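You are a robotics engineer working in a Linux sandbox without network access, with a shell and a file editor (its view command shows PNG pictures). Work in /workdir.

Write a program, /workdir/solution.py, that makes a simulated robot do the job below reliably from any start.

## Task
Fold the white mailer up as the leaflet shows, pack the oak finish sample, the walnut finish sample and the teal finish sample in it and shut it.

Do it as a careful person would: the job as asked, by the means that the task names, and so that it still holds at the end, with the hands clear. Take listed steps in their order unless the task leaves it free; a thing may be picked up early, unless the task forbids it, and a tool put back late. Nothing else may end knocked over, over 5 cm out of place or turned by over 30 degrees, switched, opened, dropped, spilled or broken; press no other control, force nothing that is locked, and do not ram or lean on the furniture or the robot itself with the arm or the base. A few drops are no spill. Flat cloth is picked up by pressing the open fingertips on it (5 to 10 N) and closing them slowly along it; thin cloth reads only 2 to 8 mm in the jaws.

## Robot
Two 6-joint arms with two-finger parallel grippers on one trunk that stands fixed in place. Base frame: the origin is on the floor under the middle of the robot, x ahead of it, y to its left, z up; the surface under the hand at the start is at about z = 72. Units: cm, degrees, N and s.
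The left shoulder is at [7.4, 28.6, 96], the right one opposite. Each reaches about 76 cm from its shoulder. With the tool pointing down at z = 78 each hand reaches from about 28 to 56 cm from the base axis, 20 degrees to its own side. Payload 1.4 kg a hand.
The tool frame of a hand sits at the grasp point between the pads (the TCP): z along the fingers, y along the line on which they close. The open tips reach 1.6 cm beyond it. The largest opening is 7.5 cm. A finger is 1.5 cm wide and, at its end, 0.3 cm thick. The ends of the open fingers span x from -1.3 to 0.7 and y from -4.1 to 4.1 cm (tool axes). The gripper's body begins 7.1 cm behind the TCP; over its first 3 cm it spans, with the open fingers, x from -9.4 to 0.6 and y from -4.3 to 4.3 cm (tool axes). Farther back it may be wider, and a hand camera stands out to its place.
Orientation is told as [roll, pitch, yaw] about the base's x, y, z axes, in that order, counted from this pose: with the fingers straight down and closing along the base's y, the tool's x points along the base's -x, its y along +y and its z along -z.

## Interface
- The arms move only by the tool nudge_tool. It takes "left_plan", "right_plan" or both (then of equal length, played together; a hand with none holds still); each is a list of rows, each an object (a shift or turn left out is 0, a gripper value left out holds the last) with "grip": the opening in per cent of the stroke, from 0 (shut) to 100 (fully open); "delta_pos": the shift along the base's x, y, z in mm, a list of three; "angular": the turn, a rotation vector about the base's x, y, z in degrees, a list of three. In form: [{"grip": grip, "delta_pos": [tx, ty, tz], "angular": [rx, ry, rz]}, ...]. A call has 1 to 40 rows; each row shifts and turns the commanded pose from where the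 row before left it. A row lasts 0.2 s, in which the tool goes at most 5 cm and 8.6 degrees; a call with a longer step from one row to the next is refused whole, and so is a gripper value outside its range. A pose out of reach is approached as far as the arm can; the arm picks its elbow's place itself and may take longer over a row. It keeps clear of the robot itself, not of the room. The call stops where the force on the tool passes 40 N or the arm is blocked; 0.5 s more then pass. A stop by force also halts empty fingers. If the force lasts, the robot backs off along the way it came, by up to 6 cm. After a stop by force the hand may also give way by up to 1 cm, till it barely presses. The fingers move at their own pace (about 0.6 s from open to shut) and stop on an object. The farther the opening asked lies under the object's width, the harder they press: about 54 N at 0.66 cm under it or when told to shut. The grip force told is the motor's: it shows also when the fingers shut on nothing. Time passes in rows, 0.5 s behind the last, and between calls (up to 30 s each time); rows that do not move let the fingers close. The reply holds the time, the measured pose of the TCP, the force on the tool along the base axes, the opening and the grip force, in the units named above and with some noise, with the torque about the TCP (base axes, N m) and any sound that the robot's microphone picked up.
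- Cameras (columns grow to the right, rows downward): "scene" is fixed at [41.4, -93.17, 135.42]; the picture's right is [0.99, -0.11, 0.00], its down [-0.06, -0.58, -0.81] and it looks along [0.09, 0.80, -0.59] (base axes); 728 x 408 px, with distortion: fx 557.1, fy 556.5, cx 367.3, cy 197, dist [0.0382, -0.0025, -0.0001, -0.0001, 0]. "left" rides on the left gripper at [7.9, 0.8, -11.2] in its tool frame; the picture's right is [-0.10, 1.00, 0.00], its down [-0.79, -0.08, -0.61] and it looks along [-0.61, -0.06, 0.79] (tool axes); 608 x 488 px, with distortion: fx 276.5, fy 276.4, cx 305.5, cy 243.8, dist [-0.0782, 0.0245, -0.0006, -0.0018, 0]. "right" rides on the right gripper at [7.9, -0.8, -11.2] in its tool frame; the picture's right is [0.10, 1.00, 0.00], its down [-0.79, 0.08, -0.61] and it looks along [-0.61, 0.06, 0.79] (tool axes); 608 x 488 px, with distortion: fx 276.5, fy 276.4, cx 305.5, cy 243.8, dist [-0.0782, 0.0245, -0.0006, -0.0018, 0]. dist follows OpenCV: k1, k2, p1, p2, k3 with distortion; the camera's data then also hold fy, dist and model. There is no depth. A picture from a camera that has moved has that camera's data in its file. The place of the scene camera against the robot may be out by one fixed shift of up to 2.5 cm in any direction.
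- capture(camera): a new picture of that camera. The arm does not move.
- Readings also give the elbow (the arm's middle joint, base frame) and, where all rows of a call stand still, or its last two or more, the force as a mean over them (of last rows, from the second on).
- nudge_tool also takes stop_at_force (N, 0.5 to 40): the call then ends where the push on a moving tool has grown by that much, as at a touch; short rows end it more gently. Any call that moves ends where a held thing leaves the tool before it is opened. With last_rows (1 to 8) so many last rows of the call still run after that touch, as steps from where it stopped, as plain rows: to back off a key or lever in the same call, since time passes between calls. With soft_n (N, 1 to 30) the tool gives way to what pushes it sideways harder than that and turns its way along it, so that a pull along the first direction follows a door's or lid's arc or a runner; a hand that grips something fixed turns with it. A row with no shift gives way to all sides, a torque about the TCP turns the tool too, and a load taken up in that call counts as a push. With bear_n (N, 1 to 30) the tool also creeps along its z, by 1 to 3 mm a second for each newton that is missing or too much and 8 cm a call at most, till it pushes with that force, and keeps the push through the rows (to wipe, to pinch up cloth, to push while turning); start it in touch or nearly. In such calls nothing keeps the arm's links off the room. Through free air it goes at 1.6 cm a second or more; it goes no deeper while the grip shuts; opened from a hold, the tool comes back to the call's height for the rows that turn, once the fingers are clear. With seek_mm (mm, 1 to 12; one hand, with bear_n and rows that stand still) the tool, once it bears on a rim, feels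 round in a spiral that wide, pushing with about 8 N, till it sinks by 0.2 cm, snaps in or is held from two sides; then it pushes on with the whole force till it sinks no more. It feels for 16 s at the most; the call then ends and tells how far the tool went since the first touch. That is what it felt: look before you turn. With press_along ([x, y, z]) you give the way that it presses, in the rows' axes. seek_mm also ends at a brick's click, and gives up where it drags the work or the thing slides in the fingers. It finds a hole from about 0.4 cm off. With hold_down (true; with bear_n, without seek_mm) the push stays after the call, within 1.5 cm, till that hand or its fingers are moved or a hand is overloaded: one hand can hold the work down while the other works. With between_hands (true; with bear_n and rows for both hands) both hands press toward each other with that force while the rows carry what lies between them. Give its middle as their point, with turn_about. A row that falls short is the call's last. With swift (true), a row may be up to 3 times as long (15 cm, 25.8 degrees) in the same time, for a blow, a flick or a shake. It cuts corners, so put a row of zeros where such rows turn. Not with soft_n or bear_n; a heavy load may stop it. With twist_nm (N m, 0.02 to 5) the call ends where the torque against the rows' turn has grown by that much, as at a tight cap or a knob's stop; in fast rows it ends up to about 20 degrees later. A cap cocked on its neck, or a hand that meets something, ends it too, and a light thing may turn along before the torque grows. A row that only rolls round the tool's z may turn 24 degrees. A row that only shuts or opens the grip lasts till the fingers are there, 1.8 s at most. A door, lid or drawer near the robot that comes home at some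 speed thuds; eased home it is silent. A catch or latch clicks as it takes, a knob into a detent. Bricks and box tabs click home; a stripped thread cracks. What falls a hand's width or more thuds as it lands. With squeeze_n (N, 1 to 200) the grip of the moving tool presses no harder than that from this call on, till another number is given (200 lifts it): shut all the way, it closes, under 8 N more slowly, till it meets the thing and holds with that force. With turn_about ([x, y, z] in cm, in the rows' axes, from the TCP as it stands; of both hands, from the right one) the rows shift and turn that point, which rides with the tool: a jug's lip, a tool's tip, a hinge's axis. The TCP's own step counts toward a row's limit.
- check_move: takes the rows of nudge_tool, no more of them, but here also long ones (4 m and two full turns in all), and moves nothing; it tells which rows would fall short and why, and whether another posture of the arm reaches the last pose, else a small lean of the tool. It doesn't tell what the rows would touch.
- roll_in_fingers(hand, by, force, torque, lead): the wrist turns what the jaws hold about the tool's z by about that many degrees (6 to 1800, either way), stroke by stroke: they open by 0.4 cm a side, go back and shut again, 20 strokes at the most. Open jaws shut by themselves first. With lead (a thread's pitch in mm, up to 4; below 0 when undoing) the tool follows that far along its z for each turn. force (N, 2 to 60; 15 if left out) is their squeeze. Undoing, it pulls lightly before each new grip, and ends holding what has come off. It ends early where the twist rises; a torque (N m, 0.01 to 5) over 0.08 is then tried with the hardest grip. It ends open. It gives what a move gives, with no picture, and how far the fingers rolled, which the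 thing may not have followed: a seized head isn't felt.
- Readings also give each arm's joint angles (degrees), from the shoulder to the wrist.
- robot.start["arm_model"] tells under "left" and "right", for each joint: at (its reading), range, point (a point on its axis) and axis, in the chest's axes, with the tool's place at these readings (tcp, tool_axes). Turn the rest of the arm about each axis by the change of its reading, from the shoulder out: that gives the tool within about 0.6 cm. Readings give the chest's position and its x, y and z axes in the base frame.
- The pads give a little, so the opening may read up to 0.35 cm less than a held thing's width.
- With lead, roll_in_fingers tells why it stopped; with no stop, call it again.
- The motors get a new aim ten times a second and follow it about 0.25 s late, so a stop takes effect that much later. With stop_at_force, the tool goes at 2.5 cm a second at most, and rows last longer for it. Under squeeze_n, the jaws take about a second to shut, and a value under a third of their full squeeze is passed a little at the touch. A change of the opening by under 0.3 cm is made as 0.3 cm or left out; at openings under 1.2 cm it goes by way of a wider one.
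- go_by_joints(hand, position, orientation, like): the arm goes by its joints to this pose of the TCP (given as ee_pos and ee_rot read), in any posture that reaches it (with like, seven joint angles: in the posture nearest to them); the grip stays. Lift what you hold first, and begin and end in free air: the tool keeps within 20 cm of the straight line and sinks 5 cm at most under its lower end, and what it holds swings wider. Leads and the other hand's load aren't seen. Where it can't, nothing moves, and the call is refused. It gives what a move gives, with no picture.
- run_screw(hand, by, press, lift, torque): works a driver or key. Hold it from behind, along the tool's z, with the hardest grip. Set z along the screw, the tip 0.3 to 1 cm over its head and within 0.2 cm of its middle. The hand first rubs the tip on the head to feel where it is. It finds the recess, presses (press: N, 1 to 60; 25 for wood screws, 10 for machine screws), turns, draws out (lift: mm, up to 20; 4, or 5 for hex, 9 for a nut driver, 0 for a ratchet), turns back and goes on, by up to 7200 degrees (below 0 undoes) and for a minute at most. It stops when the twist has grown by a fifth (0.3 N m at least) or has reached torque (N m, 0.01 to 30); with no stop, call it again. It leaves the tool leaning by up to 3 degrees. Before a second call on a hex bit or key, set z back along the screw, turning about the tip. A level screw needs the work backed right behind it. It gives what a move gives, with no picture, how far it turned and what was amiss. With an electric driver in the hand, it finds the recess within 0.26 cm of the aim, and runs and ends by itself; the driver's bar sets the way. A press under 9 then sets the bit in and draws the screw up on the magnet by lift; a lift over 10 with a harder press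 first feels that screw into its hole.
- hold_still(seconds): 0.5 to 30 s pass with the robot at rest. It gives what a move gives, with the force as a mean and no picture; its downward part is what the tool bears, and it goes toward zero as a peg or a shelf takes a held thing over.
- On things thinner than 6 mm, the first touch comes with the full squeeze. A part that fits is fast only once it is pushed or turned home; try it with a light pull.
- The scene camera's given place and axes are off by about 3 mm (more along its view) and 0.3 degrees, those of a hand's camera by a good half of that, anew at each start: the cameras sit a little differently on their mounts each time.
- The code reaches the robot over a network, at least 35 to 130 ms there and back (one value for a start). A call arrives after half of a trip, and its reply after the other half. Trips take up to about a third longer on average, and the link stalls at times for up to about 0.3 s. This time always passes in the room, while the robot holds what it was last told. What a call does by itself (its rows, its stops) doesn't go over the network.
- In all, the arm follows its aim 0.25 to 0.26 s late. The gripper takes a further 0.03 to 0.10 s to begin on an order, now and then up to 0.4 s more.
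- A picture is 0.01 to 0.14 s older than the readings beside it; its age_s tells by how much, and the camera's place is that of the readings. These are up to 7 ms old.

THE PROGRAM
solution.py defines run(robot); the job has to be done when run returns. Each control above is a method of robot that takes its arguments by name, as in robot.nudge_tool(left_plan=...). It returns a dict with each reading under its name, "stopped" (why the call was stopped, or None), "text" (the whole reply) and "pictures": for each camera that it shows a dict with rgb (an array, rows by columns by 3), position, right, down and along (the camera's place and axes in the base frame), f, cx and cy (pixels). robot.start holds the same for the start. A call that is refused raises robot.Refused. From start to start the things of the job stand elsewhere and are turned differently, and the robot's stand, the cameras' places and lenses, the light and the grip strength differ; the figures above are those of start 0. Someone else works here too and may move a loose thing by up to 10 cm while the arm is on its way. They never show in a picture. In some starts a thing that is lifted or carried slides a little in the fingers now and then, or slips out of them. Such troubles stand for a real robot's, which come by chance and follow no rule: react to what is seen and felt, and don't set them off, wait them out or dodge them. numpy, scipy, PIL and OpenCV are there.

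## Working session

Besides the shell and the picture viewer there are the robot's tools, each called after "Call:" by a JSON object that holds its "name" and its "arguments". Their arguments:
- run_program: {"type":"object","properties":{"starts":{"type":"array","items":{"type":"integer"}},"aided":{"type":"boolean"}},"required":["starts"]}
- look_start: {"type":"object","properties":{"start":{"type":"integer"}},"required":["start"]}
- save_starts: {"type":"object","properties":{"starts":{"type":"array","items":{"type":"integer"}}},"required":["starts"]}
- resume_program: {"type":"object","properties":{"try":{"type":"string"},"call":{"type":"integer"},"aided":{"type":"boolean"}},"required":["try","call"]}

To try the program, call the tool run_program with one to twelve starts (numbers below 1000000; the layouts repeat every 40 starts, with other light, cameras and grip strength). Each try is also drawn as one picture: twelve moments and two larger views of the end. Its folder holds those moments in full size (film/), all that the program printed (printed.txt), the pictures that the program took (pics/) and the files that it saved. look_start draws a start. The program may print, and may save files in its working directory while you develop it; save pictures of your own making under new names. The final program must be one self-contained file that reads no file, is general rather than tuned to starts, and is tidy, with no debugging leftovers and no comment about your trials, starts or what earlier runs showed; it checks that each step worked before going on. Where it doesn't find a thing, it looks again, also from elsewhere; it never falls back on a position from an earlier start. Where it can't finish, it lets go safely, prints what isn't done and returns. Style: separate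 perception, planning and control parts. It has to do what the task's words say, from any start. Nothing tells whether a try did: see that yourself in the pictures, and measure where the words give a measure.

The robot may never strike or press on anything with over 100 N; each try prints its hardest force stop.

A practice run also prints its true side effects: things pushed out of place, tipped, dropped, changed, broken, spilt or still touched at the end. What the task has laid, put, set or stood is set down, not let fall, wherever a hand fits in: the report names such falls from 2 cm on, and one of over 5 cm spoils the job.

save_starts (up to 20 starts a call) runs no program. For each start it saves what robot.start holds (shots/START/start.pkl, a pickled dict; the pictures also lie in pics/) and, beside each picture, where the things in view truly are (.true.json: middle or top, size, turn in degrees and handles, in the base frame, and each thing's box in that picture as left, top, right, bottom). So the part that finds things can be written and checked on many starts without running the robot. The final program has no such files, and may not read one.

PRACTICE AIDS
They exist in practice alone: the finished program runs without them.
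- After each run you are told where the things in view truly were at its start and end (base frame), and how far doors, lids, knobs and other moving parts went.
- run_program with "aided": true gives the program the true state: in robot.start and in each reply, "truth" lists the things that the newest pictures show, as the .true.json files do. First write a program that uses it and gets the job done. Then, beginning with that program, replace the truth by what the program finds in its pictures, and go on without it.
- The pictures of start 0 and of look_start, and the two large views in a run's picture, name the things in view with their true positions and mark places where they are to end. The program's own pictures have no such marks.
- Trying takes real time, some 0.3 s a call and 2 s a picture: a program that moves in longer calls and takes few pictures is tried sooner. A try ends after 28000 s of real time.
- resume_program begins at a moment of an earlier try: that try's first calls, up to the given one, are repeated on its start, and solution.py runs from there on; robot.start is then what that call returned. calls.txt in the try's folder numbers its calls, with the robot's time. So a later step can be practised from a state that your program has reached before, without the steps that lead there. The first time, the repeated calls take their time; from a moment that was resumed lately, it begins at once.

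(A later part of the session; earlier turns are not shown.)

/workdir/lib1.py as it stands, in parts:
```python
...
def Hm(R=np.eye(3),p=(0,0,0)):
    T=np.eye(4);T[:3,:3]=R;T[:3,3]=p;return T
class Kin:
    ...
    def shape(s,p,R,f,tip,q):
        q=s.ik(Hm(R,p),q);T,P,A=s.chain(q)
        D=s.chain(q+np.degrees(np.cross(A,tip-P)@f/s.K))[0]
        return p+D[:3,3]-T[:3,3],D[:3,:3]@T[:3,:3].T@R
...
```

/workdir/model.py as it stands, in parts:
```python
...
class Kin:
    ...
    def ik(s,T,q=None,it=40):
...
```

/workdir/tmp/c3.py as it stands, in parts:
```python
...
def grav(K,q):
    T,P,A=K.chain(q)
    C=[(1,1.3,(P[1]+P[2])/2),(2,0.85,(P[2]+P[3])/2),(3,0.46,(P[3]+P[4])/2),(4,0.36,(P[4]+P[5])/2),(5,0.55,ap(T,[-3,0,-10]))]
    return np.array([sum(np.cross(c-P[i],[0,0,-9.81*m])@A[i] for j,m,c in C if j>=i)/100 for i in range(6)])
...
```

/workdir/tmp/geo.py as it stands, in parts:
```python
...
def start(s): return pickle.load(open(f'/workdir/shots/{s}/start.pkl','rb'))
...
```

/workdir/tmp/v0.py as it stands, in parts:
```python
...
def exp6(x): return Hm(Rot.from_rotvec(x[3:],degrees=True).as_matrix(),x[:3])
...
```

View /workdir/tmp/z.png

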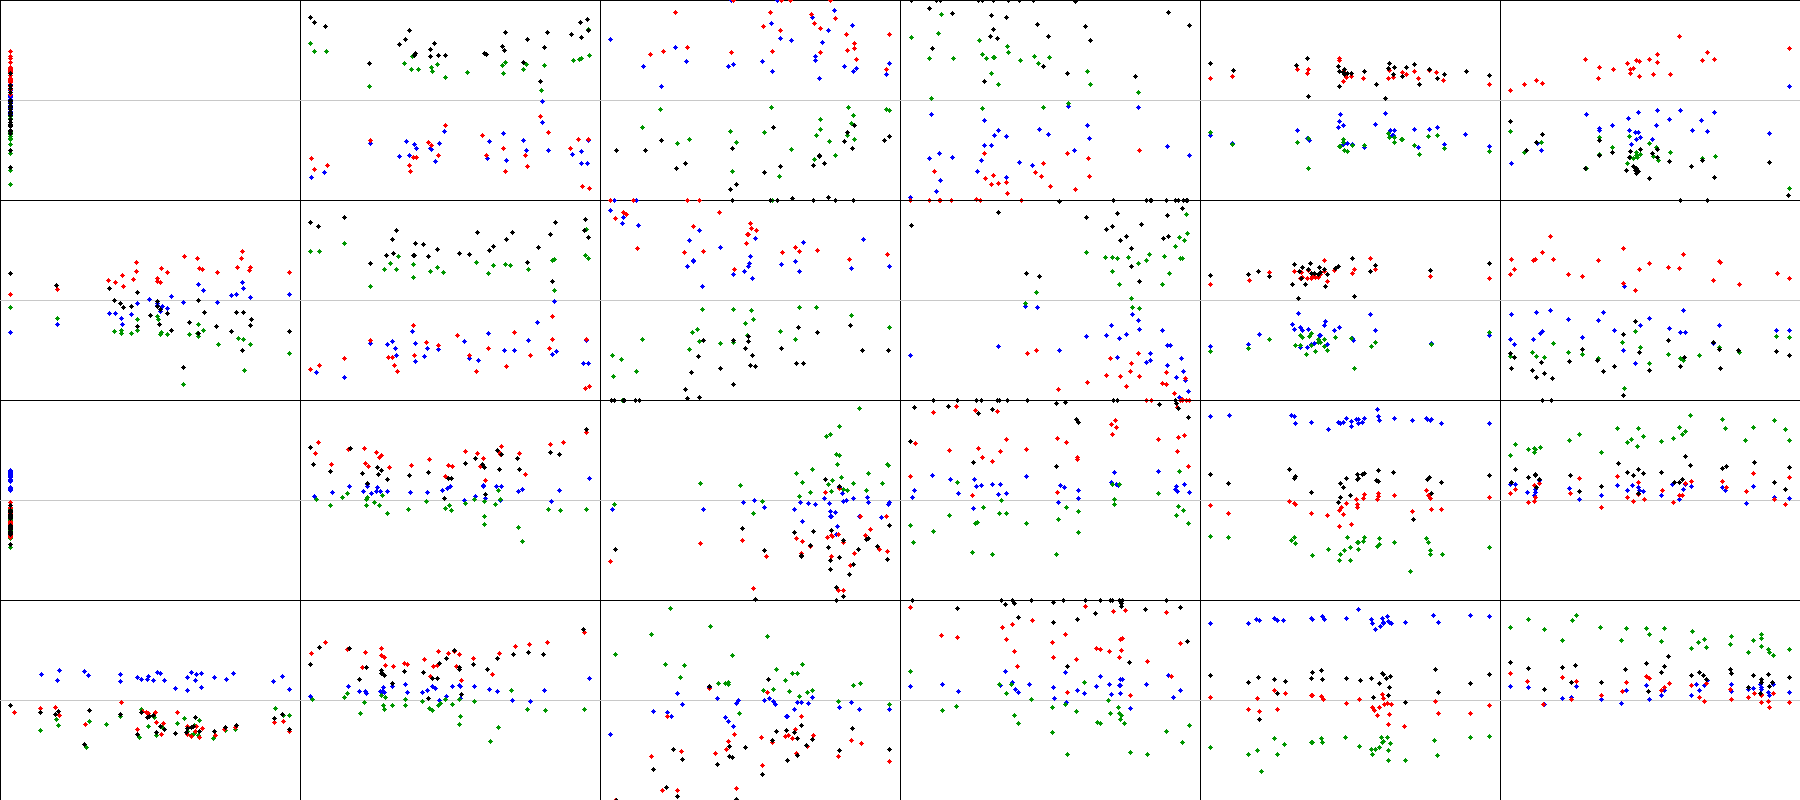

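```bash
cd /workdir/tmp; cat > c4.py <<'E'
from v0 import *
np.set_printoptions(precision=2,suppress=True,linewidth=200)
O=pickle.load(open('cal2.pkl','rb'))
def skew(v): return np.array([[0,-v[2],v[1]],[v[2],0,-v[0]],[-v[1],v[0],0]])
def Ad(T): # twist in frame T (given in camera frame) -> camera frame, deg
    R=T[:3,:3];return np.block([[R,skew(T[:3,3])@R*np.pi/180],[np.zeros((3,3)),R]])
def log6(T): return np.r_[T[:3,3],Rot.from_matrix(T[:3,:3]).as_rotvec(degrees=True)]
for o in O:
    o['A']=Ad(np.linalg.inv(o['Tr'])@o['tool']);o['W']=Ad(np.linalg.inv(o['Tr'])@Hm(np.eye(3),[40,10,72]));o['Wt']=Ad(np.linalg.inv(o['Tr'])@Hm(np.eye(3),o['tool'][:3,3]))
F=dict(tool=lambda o:o['A'],joint=lambda o:o['J'],comp=lambda o:(o['J']*o['tau'])[:,1:5],dir=lambda o:o['J']*np.sign(o['dq']),world=lambda o:o['W'],wt=lambda o:o['Wt'],sg=lambda o:(o['J']*np.sign(o['tau']))[:,4:],gain=lambda o:o['J']*(o['q']-[30,30,100,40,90,0])/50)
for m in (['tool'],['joint'],['wt'],['tool','wt'],['tool','joint'],['tool','joint','comp'],['tool','joint','comp','dir'],['tool','joint','comp','sg'],['tool','joint','gain'],['tool','joint','comp','dir','sg','gain']):
    R=[];Xs=[]
    for s in (28,12,21,37):
        for h in ('left','right'):
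            S=[o for o in O if o['s']==s and o['h']==h];A=np.array([np.hstack([F[k](o) for k in m]) for o in S]);e=np.array([o['e'] for o in S]);Ai=np.array([np.linalg.inv(o['A']) for o in S])
            w=np.array([1/.1]*3+[1/.25]*3);A2=(Ai@A*w[:,None]).reshape(-1,A.shape[2]);e2=((Ai@e[...,None])[...,0]*w).ravel()
            x=np.linalg.solve(A2.T@A2+np.eye(A2.shape[1])/4,A2.T@e2);R.append((e2-A2@x).reshape(-1,6)/w);Xs.append(x)
    print(m,np.vstack(R).std(0))
    if m in(['tool'],['tool','joint','comp','dir']): print(np.array(Xs))
E
python c4.py
```

```text
['tool'] [0.59 0.49 0.36 1.98 1.71 0.83]
[[-0.23 -0.09 -0.38  0.43 -1.83  1.3 ]
 [ 0.18 -0.29  0.3   2.02 -0.22 -0.31]
 [ 0.26  0.34  0.38  1.57  0.34  1.22]
 [-0.14  0.28  0.   -0.91  0.41  4.23]
 [-0.34 -0.3  -0.05 -1.29 -1.65 -0.28]
 [-0.22 -0.33  0.56  0.68  1.12  1.79]
 [ 0.58  0.61  0.17  0.03  2.27  2.4 ]
 [ 0.02 -0.47  0.09  1.65  1.45  2.87]]
['joint'] [0.29 0.32 0.28 0.32 0.36 0.19]
['wt'] [0.33 0.38 0.36 0.81 0.84 0.63]
['tool', 'wt'] [0.24 0.29 0.34 0.62 0.54 0.56]
['tool', 'joint'] [0.25 0.26 0.21 0.33 0.33 0.19]
['tool', 'joint', 'comp'] [0.2  0.21 0.14 0.35 0.39 0.2 ]
['tool', 'joint', 'comp', 'dir'] [0.19 0.19 0.14 0.36 0.37 0.24]
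[[-0.03  0.   -0.51 -0.2  -0.15  0.76 -0.4  -2.89  2.3  -3.26 -1.89 -0.92  0.17  0.06  0.53  0.99  0.11  0.03 -0.06 -0.06  0.1   0.05]
 [ 0.24  0.01 -0.03 -0.    0.17  0.09  1.02  0.83 -1.11  0.27  3.96  0.34 -0.03  0.12  0.66 -0.05 -0.12  0.   -0.   -0.01 -0.04 -0.07]
 [ 0.13  0.27  0.62 -0.16  0.03  1.52 -1.5   1.68 -2.78  2.88 -2.32 -1.08 -0.07  0.1   0.48 -0.89 -0.15 -0.1  -0.06 -0.07  0.01 -0.03]
 [-0.27  0.38 -0.04  0.03  0.12  1.8  -1.3  -0.65  0.99 -1.18 -2.33  1.34  0.03  0.15  0.19  0.51 -0.06 -0.01 -0.06 -0.02 -0.02 -0.07]
 [-0.06 -0.28 -0.29  0.08 -0.12 -0.6   1.04 -3.58  3.26 -4.78  1.26  0.62  0.2   0.04  0.48  0.7   0.05  0.04 -0.12 -0.17  0.03  0.04]
 [-0.3   0.13  0.37  0.06  0.15  0.15 -1.11  1.55 -1.95  2.12 -0.22  0.37 -0.05  0.15  1.03  0.65 -0.13  0.01  0.02  0.03  0.03 -0.02]
 [ 0.18  0.28  0.36 -0.05  0.14  1.49 -0.4   3.42 -3.71  4.34  1.29 -1.31 -0.18  0.09  0.53 -2.01 -0.33 -0.08 -0.02 -0.03 -0.1  -0.14]
 [-0.12  0.18 -0.12  0.19  0.28  0.55 -1.09  1.96 -2.18  3.34  0.97  0.9  -0.07  0.13  1.08 -0.04 -0.16  0.01  0.06  0.08  0.03  0.01]]
['tool', 'joint', 'comp', 'sg'] [0.2  0.21 0.14 0.35 0.39 0.2 ]
['tool', 'joint', 'gain'] [0.16 0.17 0.14 0.34 0.36 0.31]
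['tool', 'joint', 'comp', 'dir', 'sg', 'gain'] [0.15 0.15 0.14 0.34 0.33 0.28]
```

```bash
cd /workdir/tmp; cat > c5.py <<'E'
from v0 import *
import model as M
from geo import start
from scipy.optimize import least_squares
np.set_printoptions(precision=2,suppress=True,linewidth=200)
O=pickle.load(open('cal2.pkl','rb'))
def log6(T): return np.r_[T[:3,3],Rot.from_matrix(T[:3,:3]).as_rotvec(degrees=True)]
def chainv(K,Q):
    T=np.tile(np.eye(4),(len(Q),1,1))
    for i in range(6):
        R=Rot.from_rotvec(np.outer(Q[:,i]-K.q0[i],K.ax[i]),degrees=True).as_matrix();S=np.tile(np.eye(4),(len(Q),1,1));S[:,:3,:3]=R;S[:,:3,3]=K.pt[i]-R@K.pt[i];T=T@S
    return T@K.T0
def logv(T): return np.c_[T[:,:3,3],Rot.from_matrix(T[:,:3,:3]).as_rotvec(degrees=True)]
FE=dict(off=(lambda o:np.ones(6),4),comp=(lambda o:o['tau'],[.01,.3,.3,1,1,.01]),dir=(lambda o:np.sign(o['dq']),.3),sg=(lambda o:np.tanh(o['tau']/.03)*[0,0,0,1,1,1],.3),gain=(lambda o:(o['q']-[30,30,100,40,90,0])/50,.5))
for m in (['off'],['off','comp'],['off','comp','dir'],['off','comp','sg'],['off','comp','gain']):
    RR=[];Xs=[];MH=[]
    for s in (28,12,21,37):
        for h in ('left','right'):
            K=M.Kin(h,start(s)['arm_model']);S=[o for o in O if o['s']==s and o['h']==h];Q=np.array([o['q'] for o in S]);Fq=np.array([[FE[k][0](o) for k in m] for o in S])
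            Tr=np.array([o['Tr'] for o in S]);Tc=np.array([o['Tr']@exp6(o['e']) for o in S]);C=np.linalg.inv(chainv(K,Q))@Tr;Ci=np.linalg.inv(C)
            sg=np.r_[[.2]*3,[.2]*3,[.05,.05,.03,.01,.01,.2],np.concatenate([np.ones(6)*FE[k][1] for k in m])]
            Wm=np.array([np.linalg.cholesky(np.linalg.inv(4*np.linalg.inv(o['H'])+np.diag([.05]*3+[.1]*3)**2)).T for o in S])
            def pred(x): return Hm(p=[40,10,72])@exp6(x[6:12])@Hm(p=[-40,-10,-72])@chainv(K,Q+(Fq*x[12:].reshape(-1,6)).sum(1))@C@exp6(x[:6])
            f=lambda x:np.r_[(Wm@logv(np.linalg.inv(Tc)@pred(x))[...,None]).ravel(),x/sg]
            r=least_squares(f,np.zeros(len(sg)),loss='soft_l1',f_scale=2,max_nfev=12);Xs.append(r.x);MH.append(r.fun[:6*len(S)])
            RR.append(logv(np.linalg.inv(Tc@Ci)@pred(r.x)@Ci))
    R=np.vstack(RR);print(m,R.std(0),1.48*np.median(abs(R),0),'mah %.2f'%np.concatenate(MH).std())
    if len(m)>1: print(np.array(Xs)[:,(0 if len(m)==2 else 24):])
E
time python c5.py
```

```text
['off'] [0.12 0.14 0.1  0.24 0.26 0.17] [0.11 0.14 0.11 0.24 0.23 0.16] mah 1.40
['off', 'comp'] [0.12 0.13 0.1  0.23 0.23 0.17] [0.11 0.13 0.11 0.25 0.2  0.15] mah 1.28
[[ 0.13  0.11 -0.19 -0.19 -0.36  0.83 -0.73  0.32  0.03  0.11 -0.01  0.31 -0.63 -0.69 -0.25 -2.26 -2.22 -1.28 -0.    0.05  0.1   0.45 -0.01  0.  ]
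 [ 0.05 -0.14 -0.17  0.16 -0.08  0.23  0.09  0.42 -0.   -0.13 -0.23  0.33  0.66 -0.09  0.01  0.3   3.86  0.25  0.    0.01  0.05  0.52  0.25 -0.  ]
 [ 0.11 -0.36  0.08 -0.06 -0.01  0.12  1.04 -0.05  0.    0.   -0.   -0.1  -1.03 -0.63 -0.    1.92 -2.21 -2.02 -0.    0.05  0.06  0.71  0.06  0.  ]
 [ 0.25  0.16  0.21  0.08 -0.02 -0.06 -0.09 -0.32 -0.04 -0.01 -0.02  0.19 -1.13 -0.48  0.33 -0.85 -2.27  3.54  0.    0.04  0.11  0.48  0.38  0.  ]
 [-0.17 -0.2   0.34 -0.11  0.08 -0.05 -1.18  0.03 -0.04  0.01  0.02  0.24  0.33 -0.98 -0.37 -2.66  1.09  0.21 -0.    0.07 -0.01  0.6  -0.05  0.  ]
 [ 0.2   0.06  0.37 -0.01 -0.25  0.18  0.71  0.07 -0.22 -0.    0.04  0.29 -0.64 -0.21 -0.22  2.33 -0.1   0.83 -0.    0.04  0.04  0.57  0.41  0.  ]
 [ 0.19 -0.22 -0.23  0.06 -0.47  0.67  1.54 -0.31  0.21  0.01  0.14 -0.37  0.09  0.05  0.28  2.21  1.43 -1.11 -0.   -0.02  0.22  0.31  0.05 -0.  ]
 [ 0.44  0.2  -0.16  0.05 -0.74  0.68  1.03  0.15  0.36 -0.01  0.02  0.39 -0.45  0.34  0.44  1.81  1.12  1.31  0.   -0.01  0.23  0.58  0.12 -0.  ]]
['off', 'comp', 'dir'] [0.11 0.12 0.1  0.24 0.23 0.16] [0.1  0.12 0.09 0.28 0.21 0.16] mah 1.19
[[-0.03  0.01 -0.04 -0.02  0.04  0.  ]
 [-0.09 -0.03 -0.03 -0.04 -0.02 -0.05]
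 [-0.06 -0.01  0.01  0.01  0.03  0.01]
 [-0.07  0.01 -0.03 -0.02 -0.05 -0.07]
 [-0.1  -0.01 -0.07 -0.09 -0.06  0.01]
 [-0.08 -0.    0.   -0.01 -0.02 -0.04]
 [-0.12  0.02  0.04  0.07  0.   -0.05]
 [-0.08  0.    0.02  0.03 -0.03 -0.04]]
['off', 'comp', 'sg'] [0.12 0.12 0.1  0.24 0.23 0.16] [0.11 0.12 0.09 0.25 0.21 0.14] mah 1.24
[[ 0.    0.    0.    0.08  0.    0.03]
 [ 0.    0.   -0.    0.13  0.08 -0.08]
 [-0.    0.    0.   -0.    0.13 -0.02]
 [ 0.    0.   -0.   -0.3   0.09  0.  ]
 [ 0.    0.   -0.    0.04  0.07  0.02]
 [-0.   -0.    0.    0.77  0.16 -0.02]
 [-0.    0.   -0.    0.02  0.16 -0.1 ]
 [-0.   -0.    0.    1.27  0.12  0.01]]
['off', 'comp', 'gain'] [0.12 0.12 0.1  0.23 0.22 0.17] [0.1  0.11 0.1  0.24 0.21 0.15] mah 1.19
[[-0.13  0.29 -0.08 -0.26  0.09 -0.01]
 [-0.27  0.13 -0.2  -0.29 -0.26 -0.03]
 [-0.26 -0.01 -0.08 -0.03  0.4   0.04]
 [-0.08 -0.   -0.27 -0.39 -0.01 -0.02]
 [-0.26  0.39 -0.38 -0.72 -0.04 -0.05]
 [-0.18 -0.13 -0.31 -0.14 -0.16 -0.01]
 [-0.31  0.13 -0.29 -0.03 -0.04 -0.02]
 [-0.22 -0.12 -0.13 -0.03 -0.15 -0.03]]
real	0m5.136s
user	0m5.095s
sys	0m0.130s
```

```bash
cd /workdir/tmp; sed -i 's/\[.05,.05,.03,.01,.01,.2\]/[2,2,2,.01,.01,.2]/' c5.py; python c5.py | head -20; python - <<'E'
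import pickle,numpy as np,sys
sys.path.insert(0,'/workdir');from v0 import *
np.set_printoptions(precision=2,suppress=True,linewidth=200)
D,_=pickle.load(open('cal.pkl','rb'))
for s in D:
    for d in D[s][:2]:
        T=d['Tc']@np.linalg.inv(d['Tr'])@d['tool'];print(s,d['h'],T[:3,3]-d['tool'][:3,3],Rot.from_matrix(T[:3,:3]@d['tool'][:3,:3].T).as_rotvec(degrees=True),d['q'])
E
```

```text
['off'] [0.12 0.14 0.1  0.24 0.26 0.17] [0.12 0.15 0.1  0.24 0.24 0.15] mah 1.40
['off', 'comp'] [0.13 0.13 0.11 0.24 0.23 0.17] [0.12 0.12 0.11 0.27 0.22 0.14] mah 1.36
[[ 0.12  0.16 -0.2  -0.15 -0.33  0.83 -0.77  0.38 -0.14  0.11 -0.01  0.38 -0.59 -0.78 -0.36 -1.99 -2.27 -1.32 -0.    0.06  0.07  0.43 -0.16  0.  ]
 [ 0.05 -0.11 -0.22  0.19 -0.06  0.12  0.07  0.64  0.12  0.3   0.08  0.24  0.63 -0.11  0.08  0.27  4.1   0.14 -0.    0.02  0.07  0.46  0.29 -0.  ]
 [ 0.08 -0.32  0.   -0.08  0.05  0.05  1.22 -0.05 -0.13  0.   -0.   -0.   -0.93 -1.09  0.37  1.94 -2.22 -2.12  0.    0.07  0.05  0.69  0.14  0.  ]
 [ 0.57  0.28  0.13  0.05 -0.97  1.24  0.09 -0.6  -0.27 -0.05 -0.01 -0.23 -0.73 -0.08 -0.06 -0.34 -2.23  1.88 -0.    0.02  0.08  0.18 -0.13  0.  ]
 [-0.15 -0.1   0.22 -0.09  0.05 -0.06 -1.22 -0.05 -0.34  0.01 -0.    0.09  0.2  -1.25 -0.38 -2.51  1.1   0.22  0.    0.08 -0.02  0.53 -0.21  0.  ]
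 [ 0.25  0.09  0.3   0.02 -0.35  0.33  0.96  0.12  0.3  -0.    0.02  0.1  -0.5   0.31  0.17  0.95 -0.07  0.62  0.    0.    0.21  0.52  0.13 -0.  ]
 [ 0.2  -0.29 -0.19  0.01 -0.49  0.68  1.75 -0.43  0.68  0.03 -0.1  -0.34  0.1   0.23  0.3   1.77  1.44 -1.1  -0.   -0.01  0.33  0.34  0.17  0.  ]
 [ 0.41  0.13 -0.09  0.02 -0.64  0.61  1.17  0.03  0.43 -0.   -0.13  0.32 -0.26  0.38  0.69  2.18  1.08  1.58 -0.   -0.01  0.12  0.52  0.4  -0.  ]]
['off', 'comp', 'dir'] [0.11 0.12 0.1  0.23 0.23 0.16] [0.1  0.11 0.09 0.25 0.19 0.16] mah 1.19
[[-0.05  0.   -0.03 -0.03  0.05  0.  ]
 [-0.09 -0.03 -0.03 -0.05 -0.02 -0.05]
 [-0.06 -0.01 -0.    0.    0.02  0.01]
 [-0.08  0.01 -0.03 -0.03 -0.05 -0.09]
 [-0.09 -0.   -0.08 -0.08 -0.05 -0.01]
 [-0.07 -0.01 -0.01  0.01 -0.04 -0.05]
 [-0.11  0.03  0.05  0.08 -0.02 -0.04]
 [-0.06  0.    0.01  0.02 -0.03 -0.03]]
['off', 'comp', 'sg'] [0.13 0.13 0.11 0.24 0.24 0.18] [0.12 0.13 0.11 0.26 0.22 0.15] mah 1.32
28 left [-0.02 -0.21  0.34] [-2.58 -1.43 -1.27] [23.5 24.6 85.2 70.3 90.2 23.4]
28 right [ 0.15 -0.25 -0.25] [-3.27 -1.65  0.51] [31.8 17.3 89.8 72.7 89.8 31.9]
12 left [0.05 0.6  0.04] [-0.57  2.74 -1.12] [32.9 18.9 86.9 74.1 89.7 32.8]
12 right [ 0.21  0.48 -0.34] [ 2.28  0.84 -4.65] [29.3 12.7 86.9 80.4 89.7 29.1]
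21 left [-0.07 -0.96 -0.18] [-1.56 -3.27  0.25] [46.9 22.6 81.7 76.3 90.2 46.8]
21 right [ 0.41 -0.02 -0.45] [-0.08  2.17 -1.45] [12.6  8.7 99.2 71.9 89.7 12.7]
37 left [ 0.44  1.39 -0.12] [ 3.9   1.36 -2.43] [47.1 23.3 87.  69.1 90.1 47. ]
37 right [-0.06 -0.21 -0.02] [-1.46  2.96 -2.44] [11.7  7.3 93.2 79.2 89.7 11.8]
```

```bash
cd /workdir/tmp; cat > c6.py <<'E'
exec(open('c5.py').read().split('FE=')[0])
def chain2(K,Q,t):
    T=np.tile(np.eye(4),(len(Q),1,1))
    for i in range(6):
        R=Rot.from_rotvec(np.outer(Q[:,i]-K.q0[i],K.ax[i]),degrees=True).as_matrix();S=np.tile(np.eye(4),(len(Q),1,1));S[:,:3,:3]=R;S[:,:3,3]=K.pt[i]-R@K.pt[i];T=T@exp6(t[i])@S if 0 else T@Hm(p=K.pt[i])@exp6(t[i])@Hm(p=-K.pt[i])@S
    return T@K.T0
CP=np.array([0,.03,.08,.5,.3,0])
for name,st,sr,sa in (('base',[2,0,0,0,0,0],0,0),('rad',[0,2,0,0,0,0],0,0),('l2',[0,0,2,0,0,0],0,0),('l3',[0,0,0,2,0,0],0,0),('l4',[0,0,0,0,2,0],0,0),('alpha',[0]*6,0,1),('alpha+base',[2,0,0,0,0,0],0,1),('all',[1]*6,0,0),('allrot',[1]*6,1,0)):
    RR=[];Xs=[];MH=[]
    for s in (28,12,21,37):
        for h in ('left','right'):
            K=M.Kin(h,start(s)['arm_model']);S=[o for o in O if o['s']==s and o['h']==h];Q=np.array([o['q'] for o in S]);tau=np.array([o['tau'] for o in S])
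            Tr=np.array([o['Tr'] for o in S]);Tc=np.array([o['Tr']@exp6(o['e']) for o in S]);T0=chainv(K,Q);C=np.linalg.inv(T0)@Tr;Ci=np.linalg.inv(C)
            sg=np.r_[[.17]*3,[.17]*3,[4]*6,sa,np.c_[np.outer(st,[1,1,1]),np.full((6,3),sr)].ravel()];act=sg>0
            Wm=np.array([np.linalg.cholesky(np.linalg.inv(4*np.linalg.inv(o['H'])+np.diag([.05]*3+[.1]*3)**2)).T for o in S])
            def full(y): x=np.zeros(len(sg));x[act]=y;return x
            def pred(y):
                x=full(y);T=chain2(K,Q+x[6:12]+CP*tau,x[13:].reshape(6,6));T[:,:3,3]-=x[12]*(chainv(K,Q+x[6:12])[:,:3,3]-T0[:,:3,3]);return T@C@exp6(x[:6])
            f=lambda x:np.r_[(Wm@logv(np.linalg.inv(Tc)@pred(x))[...,None]).ravel(),x/sg[act]]
            r=least_squares(f,np.zeros(act.sum()),loss='soft_l1',f_scale=2,max_nfev=15);Xs.append(r.x);MH.append(r.fun[:6*len(S)])
            RR.append(logv(np.linalg.inv(Tc@Ci)@pred(r.x)@Ci))
    R=np.vstack(RR);print(name,R.std(0),1.48*np.median(abs(R),0),'mah %.2f'%np.concatenate(MH).std())
    if name in('base','alpha','alpha+base'): print(np.array(Xs))
E
time python c6.py
```

```text
base [0.12 0.12 0.09 0.23 0.23 0.17] [0.11 0.13 0.08 0.24 0.17 0.16] mah 1.21
[[-0.06  0.08 -0.08 -0.11  0.16  0.15 -0.97 -0.39  0.02 -2.64 -2.2  -2.21 -0.9   0.13  0.33]
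 [ 0.02 -0.13 -0.21  0.14  0.03  0.01  1.11 -0.77  0.29  0.37  3.94  0.54  0.49  0.3  -0.21]
 [ 0.08 -0.35  0.03 -0.07  0.07  0.04 -0.93 -0.54  0.1   1.83 -2.22 -2.13  1.13 -0.02  0.  ]
 [ 0.25  0.18  0.24  0.11 -0.02 -0.06 -0.91 -0.25 -0.01 -0.59 -2.25  3.55 -0.08 -0.57 -0.16]
 [-0.15 -0.15  0.32 -0.02 -0.01  0.03  0.18 -0.53 -0.   -3.7   1.08  0.41 -1.25 -0.03  0.35]
 [ 0.14  0.11  0.28 -0.01 -0.04 -0.07 -0.32 -0.32 -0.13  2.29 -0.08  1.19  1.01 -0.03 -0.34]
 [ 0.05 -0.22 -0.21  0.07  0.02  0.01  0.38 -0.97  0.52  3.25  1.39 -2.01  1.78 -0.2  -0.27]
 [ 0.21  0.17 -0.11  0.03 -0.09 -0.11  0.14 -0.66  0.8   2.83  1.15  2.52  1.46 -0.15 -0.09]]
rad [0.19 0.21 0.12 0.23 0.23 0.16] [0.16 0.17 0.11 0.24 0.18 0.15] mah 1.84
l2 [0.23 0.25 0.23 0.24 0.24 0.17] [0.18 0.2  0.18 0.25 0.2  0.14] mah 2.49
l3 [0.2  0.24 0.16 0.24 0.24 0.17] [0.17 0.19 0.14 0.24 0.21 0.15] mah 2.10
l4 [0.2  0.22 0.19 0.24 0.24 0.16] [0.17 0.2  0.17 0.24 0.18 0.14] mah 2.06
alpha [0.26 0.25 0.21 0.28 0.33 0.17] [0.22 0.19 0.16 0.28 0.3  0.15] mah 2.53
[[-0.1   0.32 -0.47 -0.18  0.2   0.18 -0.71 -1.63  1.95 -3.29 -2.27 -1.95  0.23]
 [ 0.   -0.17 -0.09  0.19 -0.   -0.    1.    0.24 -1.02  0.6   3.93  0.47  0.05]
 [ 0.24 -0.48  0.45  0.1   0.01 -0.04 -1.51  0.89 -3.16  3.49 -2.05 -2.69  0.15]
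 [ 0.25  0.22  0.12  0.1  -0.03 -0.07 -1.34 -0.64  1.03 -1.11 -2.33  3.2   0.07]
 [-0.25  0.33 -0.35 -0.07 -0.04  0.01  1.03 -1.06  1.96 -5.14  1.13  1.21  0.47]
 [ 0.08  0.17  0.36  0.12 -0.09 -0.09 -0.93  1.25 -1.93  2.48 -0.12  0.69 -0.09]
 [ 0.34 -0.73  0.35  0.02 -0.02 -0.1  -0.48  1.46 -5.21  6.45  1.62 -2.9   0.4 ]
 [ 0.12  0.26 -0.01  0.23 -0.13 -0.13 -0.98  1.06 -1.86  3.66  0.99  1.51 -0.02]]
alpha+base [0.12 0.12 0.09 0.23 0.22 0.17] [0.1  0.12 0.08 0.23 0.17 0.15] mah 1.19
[[-0.06  0.07 -0.07 -0.11  0.16  0.15 -0.96 -0.42  0.04 -2.63 -2.19 -2.19 -0.03 -0.91  0.14  0.32]
 [ 0.02 -0.14 -0.2   0.13  0.03  0.02  1.14 -0.84  0.26  0.47  3.97  0.57  0.08  0.5   0.27 -0.23]
 [ 0.07 -0.32  0.   -0.06  0.06  0.04 -0.87 -0.33 -0.01  1.72 -2.17 -2.06 -0.19  1.19 -0.03  0.  ]
 [ 0.21  0.16  0.26  0.1  -0.02 -0.06 -0.87 -0.27 -0.05 -0.53 -2.23  3.58 -0.13 -0.09 -0.6  -0.22]
 [-0.14 -0.06  0.23 -0.   -0.03  0.01  0.17 -0.23 -0.48 -3.58  1.1   0.39  0.2  -1.07 -0.08  0.28]
 [ 0.13  0.13  0.27 -0.01 -0.05 -0.07 -0.29 -0.09 -0.14  2.05 -0.07  1.22 -0.19  1.06  0.03 -0.2 ]
 [ 0.04 -0.2  -0.21  0.08  0.01  0.    0.38 -0.86  0.44  3.2   1.38 -2.01 -0.05  1.8  -0.21 -0.27]
 [ 0.2   0.18 -0.12  0.04 -0.09 -0.12  0.14 -0.57  0.77  2.76  1.14  2.53 -0.04  1.48 -0.12 -0.05]]
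all [0.11 0.11 0.09 0.23 0.22 0.17] [0.09 0.1  0.08 0.21 0.18 0.16] mah 1.07
allrot [0.08 0.09 0.07 0.16 0.16 0.12] [0.07 0.08 0.06 0.14 0.14 0.11] mah 0.75
real	0m13.566s
user	0m16.794s
sys	0m0.154s
```

```bash
cd /workdir/tmp; python - <<'E'
s=open('c6.py').read()
i=s.index("for name,st");j=s.index("\n",i)
s=s[:i]+"B=[2,0,0,0,0,0]\nfor name,st,sr,sa in [('r%d'%k,B,np.eye(6)[k],0) for k in range(6)]+[('allrot',B,np.ones(6)*.4,0)]:"+s[j:]
s=s.replace("np.full((6,3),sr)","np.outer(sr,[1,1,1])").replace("if name in('base','alpha','alpha+base'): print(np.array(Xs))","if name=='allrot': print(np.array(Xs)[:,6:])")
open('c7.py','w').write(s)
E
python c7.py
```

```text
r0 [0.1  0.1  0.07 0.17 0.17 0.13] [0.1  0.09 0.07 0.16 0.16 0.12] mah 0.91
r1 [0.11 0.12 0.09 0.23 0.21 0.13] [0.11 0.12 0.09 0.23 0.16 0.13] mah 1.16
r2 [0.12 0.12 0.09 0.23 0.23 0.16] [0.11 0.12 0.09 0.23 0.17 0.15] mah 1.20
r3 [0.12 0.12 0.09 0.24 0.22 0.15] [0.11 0.12 0.09 0.24 0.17 0.15] mah 1.18
r4 [0.12 0.12 0.1  0.23 0.22 0.17] [0.11 0.12 0.09 0.24 0.17 0.16] mah 1.19
r5 [0.12 0.12 0.09 0.23 0.22 0.16] [0.12 0.12 0.09 0.24 0.18 0.14] mah 1.17
allrot [0.09 0.09 0.07 0.16 0.16 0.12] [0.09 0.08 0.07 0.14 0.15 0.1 ] mah 0.86
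[[-1.02  0.45 -0.23 -2.85 -2.44 -2.   -0.94  0.12  0.12  0.22 -0.94  0.01 -0.02  0.01 -0.13  0.12 -0.05 -0.01 -0.04 -0.01 -0.01  0.03  0.13  0.02  0.    0.34 -0.02]
 [ 1.14  0.15  0.01  0.77  3.62  0.9   0.53  0.24 -0.27  0.06 -0.97  0.01  0.03  0.02  0.06 -0.02 -0.01 -0.01  0.03  0.03 -0.05  0.08 -0.2   0.13  0.15 -0.09 -0.01]
 [-1.01  0.09 -0.05  1.77 -2.29 -2.06  1.13 -0.01 -0.11  0.04 -0.65  0.01 -0.01  0.01 -0.06  0.01 -0.01 -0.09  0.    0.02 -0.12 -0.06 -0.06  0.15  0.09  0.22 -0.02]
 [-0.77  0.5  -0.18 -0.01 -2.69  4.01  0.08 -0.65 -0.17 -0.34 -1.16 -0.01  0.09  0.06  0.02 -0.07 -0.04  0.03  0.08  0.05 -0.04  0.25 -0.41  0.04  0.19 -0.02 -0.04]
 [ 0.19  0.01 -0.07 -3.21  0.66  0.61 -1.16 -0.03  0.25  0.28 -0.71 -0.   -0.04  0.04 -0.1   0.08 -0.08  0.02  0.07 -0.12 -0.07 -0.4  -0.38  0.09  0.05  0.15  0.01]
 [-0.26  0.16 -0.21  2.54 -0.16  1.49  1.08 -0.06 -0.29 -0.13 -0.59 -0.    0.05  0.01  0.03 -0.   -0.    0.01  0.11  0.05 -0.05  0.07 -0.33  0.17  0.12  0.01 -0.01]
 [ 0.47 -0.56  0.42  3.56  1.38 -1.97  1.84 -0.18 -0.36  0.1  -0.47 -0.   -0.07  0.07 -0.08  0.01 -0.01  0.05  0.03  0.01  0.07 -0.3  -0.3   0.05  0.03  0.21 -0.02]
 [ 0.22 -0.07  0.68  3.13  1.07  2.84  1.54 -0.17 -0.1  -0.09 -0.74  0.    0.09  0.02  0.03  0.    0.01 -0.05  0.15  0.06  0.01  0.05 -0.3   0.23  0.13 -0.01 -0.03]]
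```

```bash
cd /workdir/tmp; cat > c8.py <<'E'
from v0 import *
import model as M
from geo import start
exec(open('c3.py').read().split("D,_=")[1].split('\n',1)[1].split('def log6')[0])
np.set_printoptions(precision=2,suppress=True,linewidth=200)
for s in (28,12,21,37):
    R=pickle.load(open(f'/workdir/runs/070_start{s}/rec.pkl','rb'))
    for h in ('left','right'):
        K=M.Kin(h,start(s)['arm_model']);rows=[];pc=None;pq=None
        for tag,cmd,r,_ in R:
            p,Q=cmd[h];qm=np.delete(r[h+'_joint angles'],2);T=Hm(Q,p);qc,e=K.ik(T,qm)
            if pc is not None and tag=='c' and np.linalg.norm(p-pc[:3,3])>1:
                T2=Hm(Rot.from_rotvec(Rot.from_matrix(pc[:3,:3]@Q.T).as_rotvec()*.1).as_matrix()@Q,p+(pc[:3,3]-p)*.1)
                rows.append((qm-qc,np.clip((qc-K.ik(T2,qc)[0])/.5,-1,1),grav(K,qc),np.pad(r[h+'_ee_pos']-p,(0,3))))
            pc=T
        E,S,G,P=np.array(rows).transpose(1,0,2);o=[]
        for i in range(6):
            A=np.c_[S[:,i],G[:,i] if 0<i<5 else np.ones(len(S))];x=np.linalg.lstsq(A,E[:,i],rcond=None)[0];o.append([*x,(E[:,i]-A@x).std()])
        o=np.array(o);print(s,h[0],'fr',o[:,0],'g',o[:,1],'res',o[:,2],'p',P[:,:3].mean(0),P[:,:3].std(0))
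E
python c8.py
```

```text
28 l fr [-0.09 -0.29 -0.09 -0.07 -0.23 -0.22] g [-0.09  0.02 -0.03  0.23 -0.03 -0.01] res [0.17 0.32 0.4  0.25 0.16 0.18] p [0.04 0.02 0.01] [0.1  0.11 0.16]
28 r fr [-0.09 -0.43 -0.15 -0.18 -0.18 -0.14] g [-0.17  0.03 -0.05  0.13  0.17 -0.23] res [0.19 0.27 0.48 0.36 0.22 0.25] p [ 0.15 -0.02  0.11] [0.16 0.09 0.18]
12 l fr [-0.08 -0.41 -0.16 -0.01 -0.21 -0.12] g [-0.06  0.01 -0.02  0.01 -0.14 -0.  ] res [0.2  0.32 0.5  0.36 0.12 0.21] p [0.01 0.01 0.05] [0.15 0.12 0.18]
12 r fr [-0.09 -0.43 -0.12 -0.2  -0.22 -0.15] g [-0.19  0.02 -0.03 -0.1   0.11 -0.27] res [0.22 0.34 0.6  0.48 0.23 0.25] p [ 0.14 -0.04  0.09] [0.15 0.12 0.21]
21 l fr [-0.15 -0.29 -0.04 -0.16 -0.16 -0.12] g [-0.1   0.01 -0.04  0.14 -0.03 -0.11] res [0.2  0.44 0.58 0.44 0.16 0.24] p [0.09 0.01 0.06] [0.16 0.11 0.18]
21 r fr [-0.08 -0.41 -0.03 -0.07 -0.17 -0.09] g [-0.14  0.04 -0.08  0.24  0.26 -0.26] res [0.2  0.31 0.56 0.4  0.16 0.2 ] p [ 0.18 -0.01  0.1 ] [0.16 0.16 0.23]
37 l fr [-0.19 -0.28 -0.2  -0.11 -0.15 -0.29] g [-0.12  0.   -0.03  0.74  0.17 -0.  ] res [0.16 0.24 0.33 0.28 0.15 0.18] p [0.   0.04 0.07] [0.1  0.1  0.18]
37 r fr [-0.09 -0.42 -0.19 -0.11 -0.2  -0.13] g [-0.2   0.02 -0.03  0.09  0.32 -0.35] res [0.17 0.25 0.37 0.31 0.21 0.24] p [ 0.16 -0.07  0.1 ] [0.13 0.11 0.23]
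```

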